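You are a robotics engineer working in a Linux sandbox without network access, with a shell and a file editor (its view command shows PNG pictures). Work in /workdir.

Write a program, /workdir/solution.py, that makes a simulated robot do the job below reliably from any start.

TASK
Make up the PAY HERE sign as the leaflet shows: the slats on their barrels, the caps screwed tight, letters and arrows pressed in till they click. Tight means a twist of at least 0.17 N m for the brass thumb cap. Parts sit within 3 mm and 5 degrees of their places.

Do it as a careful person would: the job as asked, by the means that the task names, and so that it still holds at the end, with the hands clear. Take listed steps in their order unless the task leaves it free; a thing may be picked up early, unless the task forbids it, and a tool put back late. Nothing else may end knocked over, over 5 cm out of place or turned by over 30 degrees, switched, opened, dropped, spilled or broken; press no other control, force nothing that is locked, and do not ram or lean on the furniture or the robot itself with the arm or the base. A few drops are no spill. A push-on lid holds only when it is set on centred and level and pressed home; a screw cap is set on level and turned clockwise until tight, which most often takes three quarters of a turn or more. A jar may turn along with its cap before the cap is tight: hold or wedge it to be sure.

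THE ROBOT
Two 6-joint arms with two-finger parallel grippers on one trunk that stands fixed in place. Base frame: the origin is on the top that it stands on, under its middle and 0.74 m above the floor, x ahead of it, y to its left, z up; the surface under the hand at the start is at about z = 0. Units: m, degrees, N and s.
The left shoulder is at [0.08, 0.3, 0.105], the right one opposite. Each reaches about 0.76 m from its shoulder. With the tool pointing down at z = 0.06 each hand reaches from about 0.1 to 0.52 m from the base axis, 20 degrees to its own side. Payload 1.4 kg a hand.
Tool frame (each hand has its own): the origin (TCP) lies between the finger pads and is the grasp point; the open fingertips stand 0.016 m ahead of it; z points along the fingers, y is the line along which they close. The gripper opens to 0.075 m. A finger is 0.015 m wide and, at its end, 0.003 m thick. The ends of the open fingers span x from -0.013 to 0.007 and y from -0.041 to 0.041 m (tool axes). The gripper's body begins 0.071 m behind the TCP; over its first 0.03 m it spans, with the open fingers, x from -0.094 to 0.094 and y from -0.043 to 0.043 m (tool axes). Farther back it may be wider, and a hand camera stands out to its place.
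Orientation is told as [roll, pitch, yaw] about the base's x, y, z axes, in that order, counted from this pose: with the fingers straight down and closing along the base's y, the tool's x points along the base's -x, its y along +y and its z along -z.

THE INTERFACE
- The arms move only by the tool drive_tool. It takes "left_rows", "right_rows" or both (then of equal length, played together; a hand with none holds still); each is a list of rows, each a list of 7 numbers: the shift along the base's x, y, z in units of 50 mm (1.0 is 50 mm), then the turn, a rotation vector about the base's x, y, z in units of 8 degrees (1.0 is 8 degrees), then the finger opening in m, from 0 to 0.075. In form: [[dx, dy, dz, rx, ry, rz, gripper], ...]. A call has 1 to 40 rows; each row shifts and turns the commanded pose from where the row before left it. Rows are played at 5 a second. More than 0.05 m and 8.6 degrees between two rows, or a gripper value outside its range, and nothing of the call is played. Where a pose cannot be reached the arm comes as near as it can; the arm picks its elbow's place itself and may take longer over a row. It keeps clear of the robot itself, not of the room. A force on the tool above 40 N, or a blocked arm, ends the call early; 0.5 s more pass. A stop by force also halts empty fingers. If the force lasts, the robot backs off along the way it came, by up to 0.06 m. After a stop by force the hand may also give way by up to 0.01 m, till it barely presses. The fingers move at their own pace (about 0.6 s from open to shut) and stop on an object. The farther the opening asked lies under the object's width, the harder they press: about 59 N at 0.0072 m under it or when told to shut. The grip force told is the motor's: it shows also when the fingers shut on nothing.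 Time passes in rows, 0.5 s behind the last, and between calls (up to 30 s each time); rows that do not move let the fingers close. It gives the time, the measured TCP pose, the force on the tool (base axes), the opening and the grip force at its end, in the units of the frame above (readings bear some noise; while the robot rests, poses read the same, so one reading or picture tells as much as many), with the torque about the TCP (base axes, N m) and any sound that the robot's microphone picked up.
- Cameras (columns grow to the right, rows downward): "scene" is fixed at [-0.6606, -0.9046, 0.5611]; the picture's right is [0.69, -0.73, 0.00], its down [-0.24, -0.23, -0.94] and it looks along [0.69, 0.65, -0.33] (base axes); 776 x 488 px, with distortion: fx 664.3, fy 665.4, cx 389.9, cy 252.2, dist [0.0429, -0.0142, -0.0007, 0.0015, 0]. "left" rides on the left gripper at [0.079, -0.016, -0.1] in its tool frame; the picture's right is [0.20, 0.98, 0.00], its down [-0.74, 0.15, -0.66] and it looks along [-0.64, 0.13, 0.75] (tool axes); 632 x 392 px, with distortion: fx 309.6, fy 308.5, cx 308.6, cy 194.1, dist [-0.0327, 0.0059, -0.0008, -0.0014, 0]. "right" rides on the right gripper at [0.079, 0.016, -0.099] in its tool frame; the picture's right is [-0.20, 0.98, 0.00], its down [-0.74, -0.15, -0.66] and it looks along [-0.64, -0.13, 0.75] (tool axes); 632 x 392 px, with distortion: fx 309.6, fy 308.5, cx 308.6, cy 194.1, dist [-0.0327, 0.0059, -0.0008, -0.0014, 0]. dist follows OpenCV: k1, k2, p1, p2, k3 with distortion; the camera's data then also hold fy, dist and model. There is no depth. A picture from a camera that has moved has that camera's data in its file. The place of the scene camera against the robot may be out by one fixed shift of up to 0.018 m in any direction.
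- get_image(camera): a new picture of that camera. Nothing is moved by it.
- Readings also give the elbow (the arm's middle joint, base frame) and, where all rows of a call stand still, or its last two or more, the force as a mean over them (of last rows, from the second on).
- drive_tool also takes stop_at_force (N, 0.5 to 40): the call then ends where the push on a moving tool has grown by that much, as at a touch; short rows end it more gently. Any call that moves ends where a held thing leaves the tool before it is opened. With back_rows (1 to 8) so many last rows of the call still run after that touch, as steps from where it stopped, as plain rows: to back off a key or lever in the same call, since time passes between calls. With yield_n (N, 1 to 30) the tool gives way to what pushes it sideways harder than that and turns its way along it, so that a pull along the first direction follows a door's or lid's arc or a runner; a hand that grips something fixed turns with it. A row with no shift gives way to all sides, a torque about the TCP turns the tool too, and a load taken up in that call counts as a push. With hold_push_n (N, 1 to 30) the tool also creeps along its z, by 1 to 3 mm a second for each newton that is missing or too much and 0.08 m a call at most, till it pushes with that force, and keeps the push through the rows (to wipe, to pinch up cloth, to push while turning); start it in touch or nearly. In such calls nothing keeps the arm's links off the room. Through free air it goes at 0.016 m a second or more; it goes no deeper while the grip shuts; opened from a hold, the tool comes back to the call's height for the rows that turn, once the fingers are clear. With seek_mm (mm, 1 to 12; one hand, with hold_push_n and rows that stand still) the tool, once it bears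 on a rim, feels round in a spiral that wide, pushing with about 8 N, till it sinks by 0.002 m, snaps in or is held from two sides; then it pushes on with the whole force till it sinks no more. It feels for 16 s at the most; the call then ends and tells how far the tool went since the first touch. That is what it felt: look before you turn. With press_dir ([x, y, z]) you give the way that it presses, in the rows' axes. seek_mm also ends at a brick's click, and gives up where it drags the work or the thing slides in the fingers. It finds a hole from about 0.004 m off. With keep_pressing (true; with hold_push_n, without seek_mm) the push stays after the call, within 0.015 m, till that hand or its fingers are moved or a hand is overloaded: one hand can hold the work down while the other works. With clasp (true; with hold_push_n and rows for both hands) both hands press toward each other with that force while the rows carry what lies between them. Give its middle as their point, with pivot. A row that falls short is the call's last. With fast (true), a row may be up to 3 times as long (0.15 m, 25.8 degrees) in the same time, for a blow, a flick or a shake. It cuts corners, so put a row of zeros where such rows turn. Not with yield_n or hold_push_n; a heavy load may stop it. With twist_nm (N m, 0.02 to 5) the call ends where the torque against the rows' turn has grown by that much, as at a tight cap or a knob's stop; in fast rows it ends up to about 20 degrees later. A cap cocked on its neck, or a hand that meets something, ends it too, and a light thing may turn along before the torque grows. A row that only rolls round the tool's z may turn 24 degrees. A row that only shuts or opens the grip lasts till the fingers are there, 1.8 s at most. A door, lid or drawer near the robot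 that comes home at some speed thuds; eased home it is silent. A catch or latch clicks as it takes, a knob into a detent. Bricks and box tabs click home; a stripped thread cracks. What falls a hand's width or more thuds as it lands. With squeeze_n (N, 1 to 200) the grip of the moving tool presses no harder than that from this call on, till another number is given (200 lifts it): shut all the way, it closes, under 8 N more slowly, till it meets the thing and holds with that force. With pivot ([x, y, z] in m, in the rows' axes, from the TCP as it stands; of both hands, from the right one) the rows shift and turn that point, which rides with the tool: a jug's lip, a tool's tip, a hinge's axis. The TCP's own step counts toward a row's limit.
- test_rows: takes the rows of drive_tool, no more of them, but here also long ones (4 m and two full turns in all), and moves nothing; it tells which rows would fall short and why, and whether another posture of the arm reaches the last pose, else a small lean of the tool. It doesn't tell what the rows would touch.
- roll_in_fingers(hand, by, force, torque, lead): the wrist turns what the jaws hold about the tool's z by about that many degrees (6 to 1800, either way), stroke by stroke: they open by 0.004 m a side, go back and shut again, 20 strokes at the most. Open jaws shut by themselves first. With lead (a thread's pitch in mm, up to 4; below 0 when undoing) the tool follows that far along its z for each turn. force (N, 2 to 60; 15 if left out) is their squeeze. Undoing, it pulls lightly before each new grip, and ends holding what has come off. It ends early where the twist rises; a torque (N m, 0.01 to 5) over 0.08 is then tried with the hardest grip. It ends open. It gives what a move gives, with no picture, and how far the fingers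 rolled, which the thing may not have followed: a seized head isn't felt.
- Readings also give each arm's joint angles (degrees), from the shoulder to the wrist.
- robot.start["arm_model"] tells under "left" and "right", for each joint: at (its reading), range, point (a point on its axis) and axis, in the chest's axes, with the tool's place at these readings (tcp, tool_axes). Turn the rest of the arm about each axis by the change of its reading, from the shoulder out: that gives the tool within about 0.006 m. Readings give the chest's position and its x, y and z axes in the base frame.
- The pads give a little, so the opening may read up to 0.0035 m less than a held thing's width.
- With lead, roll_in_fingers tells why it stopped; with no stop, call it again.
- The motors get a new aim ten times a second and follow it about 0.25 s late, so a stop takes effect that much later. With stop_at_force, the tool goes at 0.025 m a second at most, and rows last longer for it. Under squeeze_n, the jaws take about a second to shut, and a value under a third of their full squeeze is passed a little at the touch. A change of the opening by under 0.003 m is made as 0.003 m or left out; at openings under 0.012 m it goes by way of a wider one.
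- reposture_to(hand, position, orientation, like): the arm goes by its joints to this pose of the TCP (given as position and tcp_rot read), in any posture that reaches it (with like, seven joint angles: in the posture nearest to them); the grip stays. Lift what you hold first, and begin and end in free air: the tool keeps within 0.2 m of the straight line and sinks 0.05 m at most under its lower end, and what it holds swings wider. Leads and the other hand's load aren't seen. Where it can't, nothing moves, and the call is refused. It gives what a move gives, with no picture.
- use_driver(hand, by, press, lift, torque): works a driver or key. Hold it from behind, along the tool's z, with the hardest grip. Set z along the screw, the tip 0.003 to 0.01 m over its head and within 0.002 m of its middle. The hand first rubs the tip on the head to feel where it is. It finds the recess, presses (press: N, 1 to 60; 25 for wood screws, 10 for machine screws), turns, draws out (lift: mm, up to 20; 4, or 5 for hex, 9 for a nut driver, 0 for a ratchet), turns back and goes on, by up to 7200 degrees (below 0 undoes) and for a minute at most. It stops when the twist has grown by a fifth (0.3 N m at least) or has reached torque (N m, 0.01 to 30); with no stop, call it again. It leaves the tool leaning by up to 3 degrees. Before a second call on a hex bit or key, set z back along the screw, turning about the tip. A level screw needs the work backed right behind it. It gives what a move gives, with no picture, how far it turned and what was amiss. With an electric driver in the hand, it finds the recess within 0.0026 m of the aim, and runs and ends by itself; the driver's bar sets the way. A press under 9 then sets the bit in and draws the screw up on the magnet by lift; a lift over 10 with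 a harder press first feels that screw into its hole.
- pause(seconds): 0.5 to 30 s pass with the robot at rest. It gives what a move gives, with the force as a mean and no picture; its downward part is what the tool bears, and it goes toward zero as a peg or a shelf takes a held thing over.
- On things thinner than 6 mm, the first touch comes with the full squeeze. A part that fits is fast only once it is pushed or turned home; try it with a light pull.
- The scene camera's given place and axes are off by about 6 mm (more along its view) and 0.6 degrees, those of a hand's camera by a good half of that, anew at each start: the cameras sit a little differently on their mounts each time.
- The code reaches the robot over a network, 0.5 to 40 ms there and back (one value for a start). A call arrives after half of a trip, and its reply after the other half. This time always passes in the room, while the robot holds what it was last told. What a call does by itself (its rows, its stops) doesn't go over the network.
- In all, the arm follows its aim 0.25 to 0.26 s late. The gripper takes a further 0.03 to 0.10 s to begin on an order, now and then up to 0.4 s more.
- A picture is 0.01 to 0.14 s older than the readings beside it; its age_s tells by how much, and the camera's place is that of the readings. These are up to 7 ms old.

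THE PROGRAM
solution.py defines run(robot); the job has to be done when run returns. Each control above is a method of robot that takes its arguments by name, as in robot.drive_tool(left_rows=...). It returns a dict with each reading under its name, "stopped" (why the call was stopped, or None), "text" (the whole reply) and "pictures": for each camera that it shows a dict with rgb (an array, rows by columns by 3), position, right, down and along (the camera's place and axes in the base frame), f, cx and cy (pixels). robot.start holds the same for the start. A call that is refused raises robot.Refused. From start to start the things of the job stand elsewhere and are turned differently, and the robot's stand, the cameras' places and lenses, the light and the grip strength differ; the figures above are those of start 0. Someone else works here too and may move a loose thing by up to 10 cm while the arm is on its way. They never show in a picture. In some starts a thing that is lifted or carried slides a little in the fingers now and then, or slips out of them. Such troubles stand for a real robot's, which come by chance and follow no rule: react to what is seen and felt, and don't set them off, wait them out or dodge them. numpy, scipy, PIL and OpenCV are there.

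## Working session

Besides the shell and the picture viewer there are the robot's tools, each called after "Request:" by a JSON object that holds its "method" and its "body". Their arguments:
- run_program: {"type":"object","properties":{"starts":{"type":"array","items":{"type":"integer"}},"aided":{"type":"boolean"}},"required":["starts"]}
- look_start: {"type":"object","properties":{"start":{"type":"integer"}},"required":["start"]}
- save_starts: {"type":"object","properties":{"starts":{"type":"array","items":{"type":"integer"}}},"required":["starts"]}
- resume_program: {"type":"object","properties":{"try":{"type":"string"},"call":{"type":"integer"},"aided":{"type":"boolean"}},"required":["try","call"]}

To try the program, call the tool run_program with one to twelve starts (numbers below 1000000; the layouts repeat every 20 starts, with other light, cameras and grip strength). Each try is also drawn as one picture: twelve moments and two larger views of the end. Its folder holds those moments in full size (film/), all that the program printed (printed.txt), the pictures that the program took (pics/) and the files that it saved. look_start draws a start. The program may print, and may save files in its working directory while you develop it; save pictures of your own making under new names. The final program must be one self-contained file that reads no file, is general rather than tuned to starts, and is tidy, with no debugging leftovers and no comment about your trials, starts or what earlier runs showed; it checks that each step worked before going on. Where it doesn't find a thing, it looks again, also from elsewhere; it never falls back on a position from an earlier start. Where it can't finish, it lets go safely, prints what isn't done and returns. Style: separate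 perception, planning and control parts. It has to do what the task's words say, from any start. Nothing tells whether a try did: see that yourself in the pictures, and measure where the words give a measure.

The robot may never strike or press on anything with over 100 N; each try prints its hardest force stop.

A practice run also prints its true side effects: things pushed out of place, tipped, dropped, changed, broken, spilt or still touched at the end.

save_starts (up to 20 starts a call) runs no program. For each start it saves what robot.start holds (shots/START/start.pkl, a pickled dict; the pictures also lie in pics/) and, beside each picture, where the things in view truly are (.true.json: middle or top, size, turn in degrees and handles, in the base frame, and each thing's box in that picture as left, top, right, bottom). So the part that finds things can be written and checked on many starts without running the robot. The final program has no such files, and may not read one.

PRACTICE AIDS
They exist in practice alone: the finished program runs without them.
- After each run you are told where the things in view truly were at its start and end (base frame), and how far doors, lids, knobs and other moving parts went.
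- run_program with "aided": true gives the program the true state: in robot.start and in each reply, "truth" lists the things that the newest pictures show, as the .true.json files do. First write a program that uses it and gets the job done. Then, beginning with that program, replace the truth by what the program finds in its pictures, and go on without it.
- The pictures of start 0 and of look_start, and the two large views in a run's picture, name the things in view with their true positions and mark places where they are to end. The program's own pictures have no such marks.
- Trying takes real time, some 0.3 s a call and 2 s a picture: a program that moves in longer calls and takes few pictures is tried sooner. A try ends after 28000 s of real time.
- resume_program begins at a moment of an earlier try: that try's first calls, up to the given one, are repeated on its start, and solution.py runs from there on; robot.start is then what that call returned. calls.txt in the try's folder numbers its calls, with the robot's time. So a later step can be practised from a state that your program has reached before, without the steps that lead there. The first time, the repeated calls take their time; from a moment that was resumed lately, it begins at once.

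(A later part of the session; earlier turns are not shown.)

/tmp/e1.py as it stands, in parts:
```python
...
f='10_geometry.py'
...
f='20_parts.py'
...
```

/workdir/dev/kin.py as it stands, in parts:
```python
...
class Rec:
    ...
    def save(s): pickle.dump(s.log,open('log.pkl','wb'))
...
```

```bash
cd /workdir; cp solution.py tmp/final_021.py; rm -rf tmp/src_021; cp -r src tmp/src_021; df -h /workdir | tail -1; du -sh runs
```

```text
/dev/vda        252G   12G   70G  15% /
9.8G	runs
```

Request:
{"method": "run_program", "body": {"starts": [60,61,62,63,64,65,66,67,68,69]}}

```text
start 60: the program ran to its end; ended at 1710 s after 1119 calls; force stops 0; side effects: none; picture: runs/021_start60/film.png
truly, at the start (base frame, m): brass barrel middle [0.587, -0.324, 0.01], turned 155.0 degrees; brass barrel middle [0.485, -0.378, 0.01], turned -89.0 degrees; brass barrel middle [0.446, -0.152, 0.01], turned -164.0 degrees; oak slat middle [0.377, 0.172, 0.006], turned -4.0 degrees; walnut slat middle [0.312, -0.312, 0.006], turned 4.0 degrees; brass thumb cap middle [0.633, -0.293, 0.007], turned 58.0 degrees; brass thumb cap middle [0.283, -0.411, 0.007], turned 156.0 degrees; brass thumb cap middle [0.238, -0.433, 0.007], turned 83.0 degrees; brass thumb cap middle [0.535, -0.41, 0.007], turned 57.0 degrees; red arrow middle [0.429, 0.457, 0.01], turned 159.0 degrees; p-shaped letter middle [0.169, 0.491, 0.01], turned -125.0 degrees; a-shaped letter middle [0.084, 0.139, 0.009], turned -92.0 degrees; y-shaped letter middle [0.512, 0.379, 0.009], turned -151.0 degrees; red arrow middle [0.088, 0.039, 0.01], turned -44.0 degrees; h-shaped letter middle [0.47, 0.053, 0.01], turned -80.0 degrees; e-shaped letter middle [0.338, 0.495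, 0.01], turned -153.0 degrees
truly, at the end (base frame, m): oak slat middle [0.354, -0.051, 0.044], turned -90.0 degrees; walnut slat middle [0.278, -0.052, 0.044], turned -90.0 degrees; brass thumb cap middle [0.354, 0.084, 0.057], turned -129.0 degrees; brass thumb cap middle [0.278, -0.188, 0.057], turned -30.0 degrees; brass thumb cap middle [0.354, -0.188, 0.057], turned 165.0 degrees; brass thumb cap middle [0.278, 0.084, 0.057], turned -40.0 degrees; red arrow middle [0.354, 0.045, 0.052], turned -90.0 degrees; p-shaped letter middle [0.354, -0.003, 0.052], turned -90.0 degrees; a-shaped letter middle [0.354, -0.051, 0.052], turned -90.0 degrees; y-shaped letter middle [0.354, -0.099, 0.052], turned -90.0 degrees; red arrow middle [0.354, -0.147, 0.052], turned -91.0 degrees; h-shaped letter middle [0.278, 0.02, 0.052], turned -91.0 degrees; e-shaped letter middle [0.278, -0.124, 0.052], turned -90.0 degrees; r-shaped letter middle [0.278, -0.077, 0.052], turned -90.0 degrees; e-shaped letter middle [0.278, -0.028, 0.052], turned -90.0 degrees; letter holder middle [0.345, 0.326, 0.006], turned -90.0 degrees
Setback: the arrow does not go into its holes
The sign is made up.

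start 61: the program ran to its end; ended at 1491 s after 919 calls; force stops 0; side effects: none; picture: runs/021_start61/film.png
truly, at the start (base frame, m): brass barrel middle [0.113, -0.059, 0.01], turned 168.0 degrees; brass barrel middle [0.277, -0.19, 0.01], turned -115.0 degrees; brass barrel middle [0.193, -0.24, 0.01], turned 97.0 degrees; brass barrel middle [0.394, -0.251, 0.01], turned -77.0 degrees; oak slat middle [0.366, 0.385, 0.006], turned 2.0 degrees; walnut slat middle [0.362, -0.076, 0.006], turned 1.0 degrees; brass thumb cap middle [0.46, -0.142, 0.007], turned 5.0 degrees; brass thumb cap middle [0.136, -0.119, 0.007], turned -164.0 degrees; brass thumb cap middle [0.444, 0.111, 0.007], turned -130.0 degrees; brass thumb cap middle [0.085, 0.064, 0.007], turned 13.0 degrees; red arrow middle [0.313, 0.678, 0.01], turned -111.0 degrees; p-shaped letter middle [0.534, 0.661, 0.01], turned 67.0 degrees; a-shaped letter middle [0.504, 0.557, 0.009], turned 38.0 degrees; y-shaped letter middle [0.42, 0.466, 0.014], turned -90.0 degrees; red arrow middle [0.167, 0.448, 0.01], turned -124.0 degrees; h-shaped letter middle [0.146, 0.652, 0.01], turned -157.0 degrees
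truly, at the end (base frame, m): brass barrel middle [0.276, 0.285, 0.028], turned 113.0 degrees; brass barrel middle [0.352, 0.284, 0.028], turned 112.0 degrees; oak slat middle [0.353, 0.149, 0.044], turned -90.0 degrees; walnut slat middle [0.277, 0.149, 0.044], turned -90.0 degrees; brass thumb cap middle [0.353, 0.012, 0.057], turned -47.0 degrees; brass thumb cap middle [0.277, 0.012, 0.057], turned -162.0 degrees; brass thumb cap middle [0.353, 0.284, 0.057], turned -134.0 degrees; brass thumb cap middle [0.277, 0.284, 0.057], turned 62.0 degrees; red arrow middle [0.352, 0.053, 0.052], turned -90.0 degrees; p-shaped letter middle [0.353, 0.197, 0.052], turned -90.0 degrees; a-shaped letter middle [0.353, 0.149, 0.052], turned -90.0 degrees; y-shaped letter middle [0.353, 0.101, 0.052], turned -90.0 degrees; red arrow middle [0.353, 0.245, 0.052], turned -90.0 degrees; h-shaped letter middle [0.277, 0.221, 0.052], turned -90.0 degrees; e-shaped letter middle [0.277, 0.173, 0.052], turned -90.0 degrees; r-shaped letter middle [0.277, 0.124, 0.052], turned -90.0 degrees
The sign is made up.

start 62: the program ran to its end; ended at 1936 s after 1212 calls; force stops 0; side effects: none; picture: runs/021_start62/film.png
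truly, at the start (base frame, m): brass barrel middle [0.438, 0.135, 0.01], turned 119.0 degrees; brass barrel middle [0.432, 0.04, 0.01], turned -41.0 degrees; brass barrel middle [0.128, -0.012, 0.01], turned 148.0 degrees; oak slat middle [0.369, 0.386, 0.006], turned 0.0 degrees; walnut slat middle [0.376, -0.108, 0.006], turned -3.0 degrees; brass thumb cap middle [0.463, -0.223, 0.007], turned 18.0 degrees; brass thumb cap middle [0.445, -0.31, 0.007], turned 112.0 degrees; brass thumb cap middle [0.195, -0.038, 0.007], turned -26.0 degrees; red arrow middle [0.121, 0.377, 0.01], turned -157.0 degrees; p-shaped letter middle [0.507, 0.623, 0.01], turned -63.0 degrees; a-shaped letter middle [0.145, 0.641, 0.009], turned -175.0 degrees; y-shaped letter middle [0.377, 0.689, 0.009], turned 95.0 degrees; red arrow middle [0.44, 0.697, 0.01], turned 170.0 degrees; h-shaped letter middle [0.175, 0.093, 0.01], turned 148.0 degrees; e-shaped letter middle [0.42, 0.526, 0.014], turned -90.0 degrees; r-shaped letter middle [0.076, 0.501, 0.01], turned -62.0 degrees
truly, at the end (base frame, m): brass barrel middle [0.353, 0.013, 0.028], turned -9.0 degrees; brass barrel middle [0.276, 0.285, 0.028], turned -143.0 degrees; brass barrel middle [0.276, 0.013, 0.028], turned -171.0 degrees; oak slat middle [0.353, 0.149, 0.044], turned -90.0 degrees; walnut slat middle [0.276, 0.149, 0.044], turned -90.0 degrees; brass thumb cap middle [0.353, 0.013, 0.057], turned 26.0 degrees; brass thumb cap middle [0.277, 0.013, 0.057], turned 127.0 degrees; brass thumb cap middle [0.275, 0.285, 0.057], turned 170.0 degrees; brass thumb cap middle [0.351, 0.285, 0.057], turned 48.0 degrees; red arrow middle [0.353, 0.053, 0.052], turned -91.0 degrees; p-shaped letter middle [0.352,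 0.197, 0.052], turned -89.0 degrees; a-shaped letter middle [0.353, 0.149, 0.052], turned -90.0 degrees; y-shaped letter middle [0.353, 0.101, 0.052], turned -89.0 degrees; red arrow middle [0.352, 0.245, 0.052], turned -90.0 degrees; h-shaped letter middle [0.276, 0.221, 0.052], turned -90.0 degrees; e-shaped letter middle [0.276, 0.173, 0.052], turned -90.0 degrees
Setback: the barrel is not where it was
Setback: the part slipped out of the fingers
Setback: the part slipped out of the fingers
The sign is made up.

start 63: the program ran to its end; ended at 1646 s after 998 calls; force stops 0; side effects: none; picture: runs/021_start63/film.png
truly, at the start (base frame, m): brass barrel middle [0.424, -0.597, 0.01], turned -21.0 degrees; brass barrel middle [0.307, -0.386, 0.01], turned 33.0 degrees; brass barrel middle [0.436, -0.215, 0.01], turned 102.0 degrees; brass barrel middle [0.454, -0.27, 0.01], turned 92.0 degrees; oak slat middle [0.323, 0.115, 0.006], turned 0.0 degrees; walnut slat middle [0.33, -0.326, 0.006], turned 0.0 degrees; brass thumb cap middle [0.181, -0.411, 0.007], turned -40.0 degrees; brass thumb cap middle [0.428, -0.427, 0.007], turned 112.0 degrees; brass thumb cap middle [0.032, -0.464, 0.007], turned -164.0 degrees; brass thumb cap middle [0.141, -0.273, 0.007], turned 173.0 degrees; red arrow middle [0.127, 0.066, 0.01], turned -5.0 degrees; p-shaped letter middle [0.363, 0.346, 0.014], turned -88.0 degrees; a-shaped letter middle [0.46, 0.234, 0.009], turned -160.0 degrees; y-shaped letter middle [0.334, 0.418, 0.009], turned -160.0 degrees; red arrow middle [0.464, 0.32, 0.01], turned -140.0 degrees; h-shaped letter middle [0.131, 0.215, 0.01], turned 58.0 degrees
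truly, at the end (base frame, m): brass barrel middle [0.228, 0.036, 0.028], turned 10.0 degrees; brass barrel middle [0.304, 0.035, 0.028], turned 133.0 degrees; oak slat middle [0.304, -0.1, 0.044], turned -90.0 degrees; walnut slat middle [0.228, -0.101, 0.044], turned -90.0 degrees; brass thumb cap middle [0.227, -0.237, 0.057], turned 110.0 degrees; brass thumb cap middle [0.303, -0.237, 0.057], turned 84.0 degrees; brass thumb cap middle [0.228, 0.035, 0.057], turned 72.0 degrees; brass thumb cap middle [0.304, 0.035, 0.057], turned -49.0 degrees; red arrow middle [0.304, -0.004, 0.052], turned -90.0 degrees; p-shaped letter middle [0.304, -0.052, 0.052], turned -90.0 degrees; a-shaped letter middle [0.304, -0.1, 0.052], turned -90.0 degrees; y-shaped letter middle [0.303, -0.148, 0.052], turned -90.0 degrees; red arrow middle [0.303, -0.196, 0.052], turned -89.0 degrees; h-shaped letter middle [0.228, -0.029, 0.052], turned 90.0 degrees; e-shaped letter middle [0.228, -0.173, 0.052], turned -90.0 degrees; r-shaped letter middle [0.228, -0.125, 0.052], turned -90.0 degrees
Setback: the barrel is not where it was
The sign is made up.

start 64: the program ran to its end; ended at 1557 s after 929 calls; force stops 0; side effects: none; picture: runs/021_start64/film.png
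truly, at the start (base frame, m): brass barrel middle [0.44, -0.314, 0.01], turned -87.0 degrees; brass barrel middle [0.452, -0.012, 0.01], turned -14.0 degrees; brass barrel middle [0.39, -0.209, 0.01], turned 1.0 degrees; brass barrel middle [0.302, -0.142, 0.01], turned 109.0 degrees; oak slat middle [0.328, 0.423, 0.006], turned 0.0 degrees; walnut slat middle [0.241, -0.049, 0.006], turned 174.0 degrees; brass thumb cap middle [0.424, 0.107, 0.007], turned 80.0 degrees; brass thumb cap middle [0.493, -0.081, 0.007], turned 120.0 degrees; red arrow middle [0.481, 0.615, 0.01], turned -179.0 degrees; p-shaped letter middle [0.392, 0.341, 0.01], turned 15.0 degrees; a-shaped letter middle [0.124, 0.589, 0.009], turned 171.0 degrees; y-shaped letter middle [0.207, 0.72, 0.009], turned -45.0 degrees; red arrow middle [0.554, 0.448, 0.01], turned -172.0 degrees; h-shaped letter middle [0.399, 0.23, 0.01], turned -102.0 degrees; e-shaped letter middle [0.355, 0.698, 0.01], turned -89.0 degrees; r-shaped letter middle [0.032, 0.431, 0.01], turned -15.0 degrees
truly, at the end (base frame, m): brass barrel middle [0.227, 0.335, 0.028], turned 33.0 degrees; brass barrel middle [0.303, 0.335, 0.028], turned 31.0 degrees; brass barrel middle [0.302, 0.063, 0.028], turned 55.0 degrees; oak slat middle [0.303, 0.198, 0.044], turned -90.0 degrees; walnut slat middle [0.227, 0.198, 0.044], turned -90.0 degrees; brass thumb cap middle [0.225, 0.063, 0.057], turned 68.0 degrees; brass thumb cap middle [0.303, 0.334, 0.057], turned 140.0 degrees; brass thumb cap middle [0.301, 0.062, 0.057], turned 140.0 degrees; brass thumb cap middle [0.227, 0.335, 0.057], turned 83.0 degrees; red arrow middle [0.303, 0.294, 0.052], turned -90.0 degrees; p-shaped letter middle [0.303, 0.247, 0.052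], turned -90.0 degrees; a-shaped letter middle [0.303, 0.198, 0.052], turned -90.0 degrees; y-shaped letter middle [0.302, 0.15, 0.052], turned -91.0 degrees; red arrow middle [0.302, 0.102, 0.052], turned -90.0 degrees; h-shaped letter middle [0.227, 0.27, 0.052], turned -91.0 degrees; e-shaped letter middle [0.226, 0.126, 0.052], turned -91.0 degrees
Setback: something is in the way
Setback: something is in the way
Setback: the arrow is not where it was
Setback: the arrow is not where it was
The sign is made up.

start 65: the program ran to its end; ended at 1487 s after 890 calls; force stops 0; side effects: none; picture: runs/021_start65/film.png
truly, at the start (base frame, m): brass barrel middle [0.478, 0.215, 0.01], turned -85.0 degrees; brass barrel middle [0.463, 0.112, 0.01], turned 127.0 degrees; brass barrel middle [0.397, -0.173, 0.01], turned 76.0 degrees; brass barrel middle [0.441, 0.057, 0.01], turned 116.0 degrees; oak slat middle [0.38, 0.376, 0.006], turned 0.0 degrees; walnut slat middle [0.339, -0.078, 0.006], turned 1.0 degrees; brass thumb cap middle [0.116, -0.176, 0.007], turned 90.0 degrees; brass thumb cap middle [0.52, -0.181, 0.007], turned -41.0 degrees; brass thumb cap middle [0.494, 0.039, 0.007], turned 92.0 degrees; red arrow middle [0.414, 0.659, 0.01], turned -155.0 degrees; p-shaped letter middle [0.162, 0.564, 0.01], turned -142.0 degrees; a-shaped letter middle [0.27, 0.526, 0.014], turned -90.0 degrees; red arrow middle [0.27, 0.586, 0.014], turned -90.0 degrees; h-shaped letter middle [0.458, 0.273, 0.01], turned 4.0 degrees; e-shaped letter middle [0.5, 0.611, 0.01], turned -31.0 degrees; r-shaped letter middle [0.109, 0.475, 0.01], turned -5.0 degrees
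truly, at the end (base frame, m): brass barrel middle [0.353, 0.284, 0.028], turned 81.0 degrees; brass barrel middle [0.276, 0.284, 0.028], turned -37.0 degrees; oak slat middle [0.352, 0.148, 0.044], turned -90.0 degrees; walnut slat middle [0.276, 0.147, 0.044], turned -90.0 degrees; brass thumb cap middle [0.277, 0.284, 0.057], turned 126.0 degrees; brass thumb cap middle [0.276, 0.012, 0.057], turned 146.0 degrees; brass thumb cap middle [0.352, 0.012, 0.057], turned -69.0 degrees; red arrow middle [0.351, 0.052, 0.052], turned -90.0 degrees; p-shaped letter middle [0.352, 0.196, 0.052], turned -90.0 degrees; a-shaped letter middle [0.352, 0.148, 0.052], turned -90.0 degrees; y-shaped letter middle [0.351, 0.1, 0.052], turned -90.0 degrees; h-shaped letter middle [0.277, 0.219, 0.052], turned -90.0 degrees; e-shaped letter middle [0.275, 0.075, 0.052], turned -90.0 degrees; r-shaped letter middle [0.276, 0.123, 0.052], turned -91.0 degrees; e-shaped letter middle [0.276, 0.171, 0.052], turned -90.0 degrees; letter holder middle [0.345, 0.526, 0.006], turned -90.0 degrees
The sign is made up.

start 66: the program ran to its end; ended at 1618 s after 1037 calls; force stops 0; side effects: none; picture: runs/021_start66/film.png
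truly, at the start (base frame, m): brass barrel middle [0.245, -0.358, 0.01], turned 83.0 degrees; brass barrel middle [0.297, -0.353, 0.01], turned 47.0 degrees; brass barrel middle [0.344, -0.499, 0.01], turned -40.0 degrees; brass barrel middle [0.353, -0.422, 0.01], turned -120.0 degrees; oak slat middle [0.38, 0.176, 0.006], turned 0.0 degrees; walnut slat middle [0.275, -0.274, 0.006], turned 178.0 degrees; brass thumb cap middle [0.626, -0.301, 0.007], turned -9.0 degrees; brass thumb cap middle [0.442, -0.367, 0.007], turned -174.0 degrees; brass thumb cap middle [0.294, -0.536, 0.007], turned -106.0 degrees; brass thumb cap middle [0.466, -0.101, 0.007], turned 51.0 degrees; red arrow middle [0.145, 0.257, 0.01], turned -52.0 degrees; p-shaped letter middle [0.534, 0.434, 0.01], turned 5.0 degrees; a-shaped letter middle [0.131, 0.082, 0.009], turned -25.0 degrees; y-shaped letter middle [0.335, 0.45, 0.009], turned 81.0 degrees; red arrow middle [0.186, 0.346, 0.01], turned 112.0 degrees; h-shaped letter middle [0.494, 0.283, 0.01], turned -2.0 degrees
truly, at the end (base frame, m): brass barrel middle [0.355, 0.082, 0.028], turned 37.0 degrees; brass barrel middle [0.279, 0.083, 0.028], turned -50.0 degrees; oak slat middle [0.354, -0.054, 0.044], turned -91.0 degrees; walnut slat middle [0.278, -0.052, 0.044], turned -91.0 degrees; brass thumb cap middle [0.355, 0.083, 0.057], turned -82.0 degrees; brass thumb cap middle [0.279, 0.084, 0.057], turned -42.0 degrees; red arrow middle [0.353, -0.15, 0.052], turned -90.0 degrees; p-shaped letter middle [0.355, -0.005, 0.052], turned -91.0 degrees; a-shaped letter middle [0.354, -0.054, 0.052], turned -90.0 degrees; y-shaped letter middle [0.354, -0.102, 0.052], turned -91.0 degrees; red arrow middle [0.355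, 0.042, 0.052], turned -90.0 degrees; h-shaped letter middle [0.279, 0.02, 0.052], turned -91.0 degrees; e-shaped letter middle [0.278, -0.028, 0.052], turned -90.0 degrees; r-shaped letter middle [0.278, -0.077, 0.052], turned -91.0 degrees; e-shaped letter middle [0.277, -0.124, 0.052], turned -91.0 degrees; letter holder middle [0.345, 0.326, 0.006], turned -90.0 degrees
The sign is made up.

start 67: the program ran to its end; ended at 1534 s after 943 calls; force stops 0; side effects: none; picture: runs/021_start67/film.png
truly, at the start (base frame, m): brass barrel middle [0.37, -0.22, 0.01], turned -154.0 degrees; brass barrel middle [0.121, -0.17, 0.01], turned -167.0 degrees; brass barrel middle [0.458, 0.032, 0.01], turned 120.0 degrees; brass barrel middle [0.18, -0.015, 0.01], turned 20.0 degrees; oak slat middle [0.364, 0.384, 0.006], turned -179.0 degrees; walnut slat middle [0.399, -0.065, 0.006], turned -1.0 degrees; brass thumb cap middle [0.193, -0.149, 0.007], turned 82.0 degrees; brass thumb cap middle [0.47, -0.198, 0.007], turned 58.0 degrees; brass thumb cap middle [0.354, -0.359, 0.007], turned -83.0 degrees; red arrow middle [0.468, 0.212, 0.01], turned -78.0 degrees; p-shaped letter middle [0.541, 0.578, 0.01], turned 170.0 degrees; y-shaped letter middle [0.42, 0.466, 0.014], turned -90.0 degrees; red arrow middle [0.115, 0.489, 0.01], turned 159.0 degrees; h-shaped letter middle [0.27, 0.466, 0.014], turned -90.0 degrees; e-shaped letter middle [0.488, 0.299, 0.01], turned 108.0 degrees; r-shaped letter middle [0.292, 0.683, 0.01], turned 143.0 degrees
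truly, at the end (base frame, m): brass barrel middle [0.275, 0.286, 0.028], turned -151.0 degrees; oak slat middle [0.353, 0.151, 0.044], turned -90.0 degrees; walnut slat middle [0.277, 0.151, 0.044], turned -90.0 degrees; brass thumb cap middle [0.277, 0.014, 0.057], turned 162.0 degrees; brass thumb cap middle [0.276, 0.286, 0.057], turned 78.0 degrees; brass thumb cap middle [0.353, 0.014, 0.057], turned -10.0 degrees; brass thumb cap middle [0.352, 0.286, 0.057], turned 28.0 degrees; red arrow middle [0.353, 0.247, 0.052], turned -89.0 degrees; p-shaped letter middle [0.353, 0.199, 0.052], turned -90.0 degrees; a-shaped letter middle [0.353, 0.151, 0.052], turned -90.0 degrees; y-shaped letter middle [0.353, 0.103, 0.052], turned -90.0 degrees; red arrow middle [0.354, 0.055, 0.052], turned -89.0 degrees; h-shaped letter middle [0.277, 0.223, 0.052], turned -89.0 degrees; e-shaped letter middle [0.277, 0.175, 0.052], turned -90.0 degrees; r-shaped letter middle [0.277, 0.126, 0.052], turned -89.0 degrees; e-shaped letter middle [0.278, 0.079, 0.052], turned -90.0 degrees
The sign is made up.

start 68: the program ran to its end; ended at 1910 s after 1259 calls; force stops 0; side effects: none; picture: runs/021_start68/film.png
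truly, at the start (base frame, m): brass barrel middle [0.28, -0.354, 0.01], turned -130.0 degrees; brass barrel middle [0.092, -0.459, 0.01], turned -137.0 degrees; brass barrel middle [0.228, -0.339, 0.01], turned 135.0 degrees; brass barrel middle [0.153, -0.095, 0.01], turned 143.0 degrees; oak slat middle [0.38, 0.176, 0.006], turned 0.0 degrees; walnut slat middle [0.355, -0.271, 0.006], turned 3.0 degrees; brass thumb cap middle [0.155, -0.153, 0.007], turned -119.0 degrees; brass thumb cap middle [0.31, -0.564, 0.007], turned 104.0 degrees; brass thumb cap middle [0.361, -0.415, 0.007], turned -18.0 degrees; brass thumb cap middle [0.494, -0.069, 0.007], turned 83.0 degrees; red arrow middle [0.124, 0.029, 0.01], turned -153.0 degrees; p-shaped letter middle [0.448, 0.483, 0.01], turned -95.0 degrees; a-shaped letter middle [0.534, 0.284, 0.009], turned 95.0 degrees; y-shaped letter middle [0.425, 0.287, 0.014], turned -92.0 degrees; red arrow middle [0.136, 0.362, 0.01], turned -178.0 degrees; h-shaped letter middle [0.491, 0.034, 0.01], turned 34.0 degrees
truly, at the end (base frame, m): brass barrel middle [0.354, -0.188, 0.028], turned 52.0 degrees; brass barrel middle [0.277, -0.19, 0.028], turned 87.0 degrees; oak slat middle [0.352, -0.053, 0.044], turned -90.0 degrees; walnut slat middle [0.277, -0.054, 0.044], turned -89.0 degrees; brass thumb cap middle [0.278, -0.19, 0.057], turned -86.0 degrees; brass thumb cap middle [0.275, 0.082, 0.057], turned 30.0 degrees; brass thumb cap middle [0.354, -0.189, 0.057], turned -168.0 degrees; brass thumb cap middle [0.351, 0.083, 0.057], turned -98.0 degrees; red arrow middle [0.353, -0.149, 0.052], turned -90.0 degrees; p-shaped letter middle [0.352, -0.005, 0.052], turned -90.0 degrees; a-shaped letter middle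 [0.352, -0.053, 0.052], turned -90.0 degrees; y-shaped letter middle [0.353, -0.101, 0.052], turned -89.0 degrees; red arrow middle [0.352, 0.043, 0.052], turned -90.0 degrees; h-shaped letter middle [0.276, 0.018, 0.052], turned 90.0 degrees; e-shaped letter middle [0.277, -0.03, 0.052], turned -89.0 degrees; r-shaped letter middle [0.277, -0.078, 0.052], turned -89.0 degrees
Setback: something is in the way
Setback: something is in the way
Setback: something is in the way
Setback: the E is not where it was
The sign is made up.

start 69: the program ran to its end; ended at 1973 s after 1180 calls; force stops 0; side effects: none; picture: runs/021_start69/film.png
truly, at the start (base frame, m): brass barrel middle [0.285, -0.127, 0.01], turned -62.0 degrees; brass barrel middle [0.252, -0.267, 0.01], turned 171.0 degrees; brass barrel middle [0.354, -0.293, 0.01], turned 119.0 degrees; brass barrel middle [0.217, -0.131, 0.01], turned -78.0 degrees; oak slat middle [0.33, 0.426, 0.006], turned 0.0 degrees; walnut slat middle [0.32, -0.021, 0.006], turned 1.0 degrees; brass thumb cap middle [0.472, -0.15, 0.007], turned -159.0 degrees; brass thumb cap middle [0.386, -0.084, 0.007], turned -78.0 degrees; brass thumb cap middle [0.428, 0.178, 0.007], turned 50.0 degrees; red arrow middle [0.295, 0.516, 0.014], turned -90.0 degrees; p-shaped letter middle [0.484, 0.511, 0.01], turned -107.0 degrees; a-shaped letter middle [0.049, 0.685, 0.009], turned 16.0 degrees; y-shaped letter middle [0.421, 0.286, 0.009], turned 4.0 degrees; red arrow middle [0.13, 0.451, 0.01], turned 150.0 degrees; h-shaped letter middle [0.056, 0.429, 0.01], turned 21.0 degrees; e-shaped letter middle [0.44, 0.668, 0.01], turned -1.0 degrees
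truly, at the end (base frame, m): brass barrel middle [0.227, 0.33, 0.028], turned -22.0 degrees; brass barrel middle [0.303, 0.33, 0.028], turned -7.0 degrees; oak slat middle [0.302, 0.194, 0.044], turned -90.0 degrees; walnut slat middle [0.227, 0.195, 0.044], turned -90.0 degrees; brass thumb cap middle [0.227, 0.331, 0.057], turned -179.0 degrees; brass thumb cap middle [0.302, 0.058, 0.057], turned 70.0 degrees; brass thumb cap middle [0.226, 0.059, 0.057], turned 89.0 degrees; brass thumb cap middle [0.303, 0.33, 0.057], turned 12.0 degrees; red arrow middle [0.303, 0.29, 0.052], turned -90.0 degrees; p-shaped letter middle [0.302, 0.242, 0.052], turned -90.0 degrees; a-shaped letter middle [0.302, 0.194, 0.052], turned -90.0 degrees; y-shaped letter middle [0.302, 0.146, 0.052], turned -90.0 degrees; red arrow middle [0.302, 0.098, 0.052], turned -90.0 degrees; h-shaped letter middle [0.227, 0.267, 0.052], turned -90.0 degrees; e-shaped letter middle [0.226, 0.123, 0.052], turned -90.0 degrees; r-shaped letter middle [0.226, 0.17, 0.052], turned -90.0 degrees
Setback: the part slipped out of the fingers
Setback: the part slipped out of the fingers
Setback: the E is not where it was
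The sign is made up.
```

```bash
cd /workdir; ls runs/021_start60 runs/021_start60/film; ls runs/021_start60/pics | wc -l; ls runs/021_start60/pics | tail -4; python3 -c "
from PIL import Image
import glob
print(Image.open('runs/021_start60/film.png').size,[ (f.split('/')[-1],Image.open(f).size) for f in sorted(glob.glob('runs/021_start60/film/*.png'))][-3:])"; tail -5 runs/021_start60/calls.txt | cut -c1-250
```

```text
runs/021_start60:
calls.txt
film
film.png
pics
printed.txt
solution.py

runs/021_start60/film:
00_0s.png
01_50s.png
02_99s.png
03_157s.png
04_263s.png
05_415s.png
06_578s.png
07_792s.png
08_975s.png
09_1203s.png
10_1412s.png
11_1710s.png
454
997_left.json
997_left.png
999_left.json
999_left.png
(1280, 1000) [('09_1203s.png', (640, 400)), ('10_1412s.png', (640, 400)), ('11_1710s.png', (640, 400))]
1115 1699.6 s drive_tool
1116 1700.7 s drive_tool
1117 1701.8 s drive_tool
1118 1702.9 s drive_tool
1119 1709.9 s drive_tool
```

View /workdir/runs/021_start62/film.png

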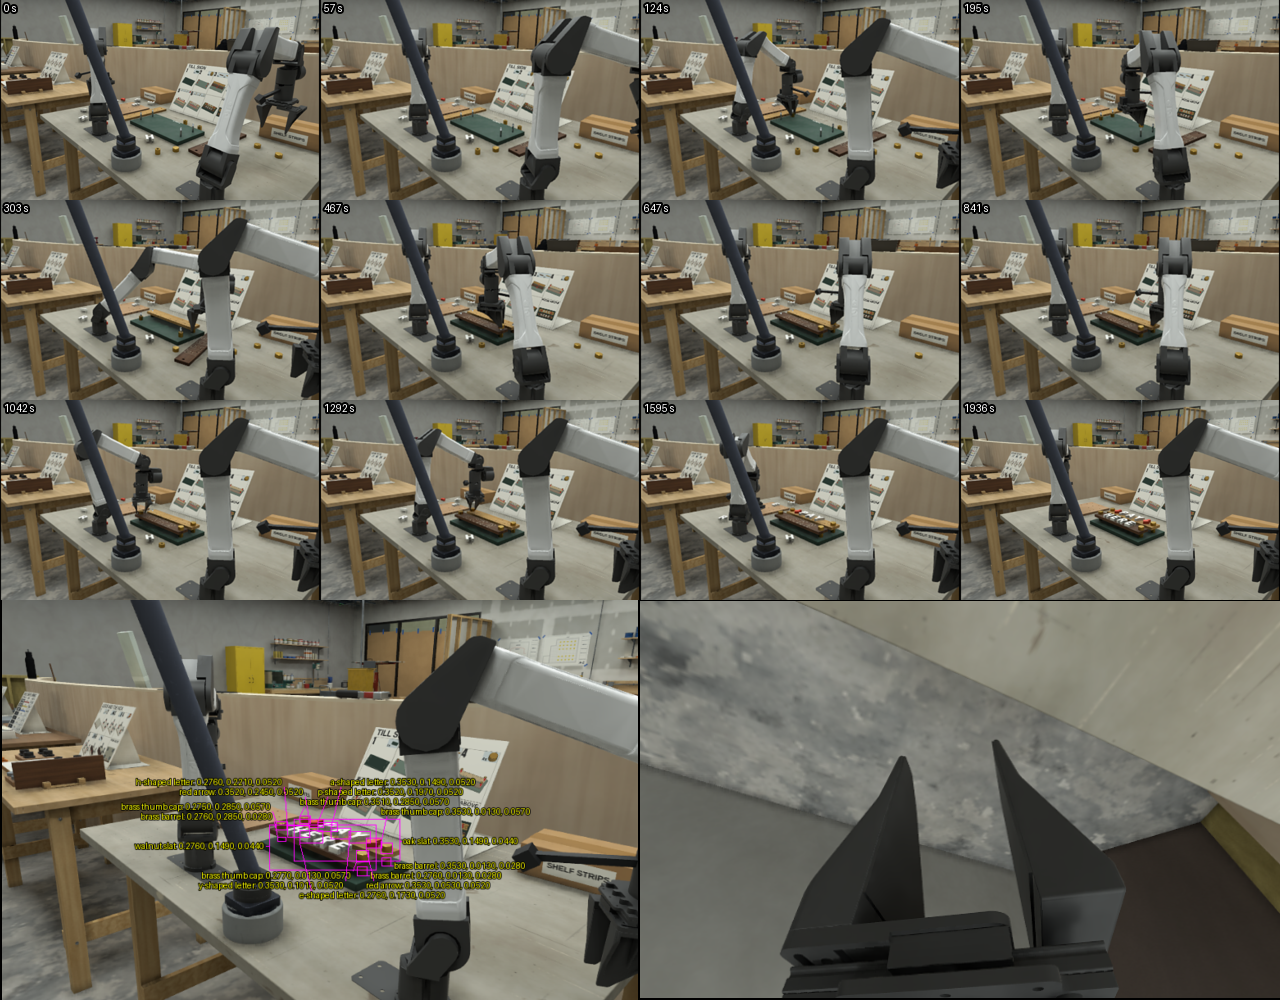

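```bash
cd /workdir; cat > dev/endm.py <<'EOF'
import sys,glob,re
from PIL import Image, ImageDraw
run=sys.argv[1]; dirs=sorted(glob.glob(f'/workdir/runs/{run}_start*'),key=lambda d:int(d.split('start')[1]))
W,H=400,250; cols=4
out=Image.new('RGB',(W*cols,H*((2*len(dirs)+cols-1)//cols)))
for i,d in enumerate(dirs):
    pics=sorted(glob.glob(d+'/pics/*.png'),key=lambda f:int(f.split('/')[-1].split('_')[0]))
    a=Image.open(pics[-1]).resize((W,H),Image.LANCZOS)
    b=Image.open(sorted(glob.glob(d+'/film/*.png'))[-1]).crop((220,150,476,310)).resize((W,H),Image.LANCZOS)
    for k,im in enumerate((a,b)):
        ImageDraw.Draw(im).text((4,4),d.split('start')[1],fill=(255,255,0)); j=2*i+k
        out.paste(im,(W*(j%cols),H*(j//cols)))
out.save('/workdir/tmp/a.png')
EOF
python3 dev/endm.py 021
```

```text
(no output)
```

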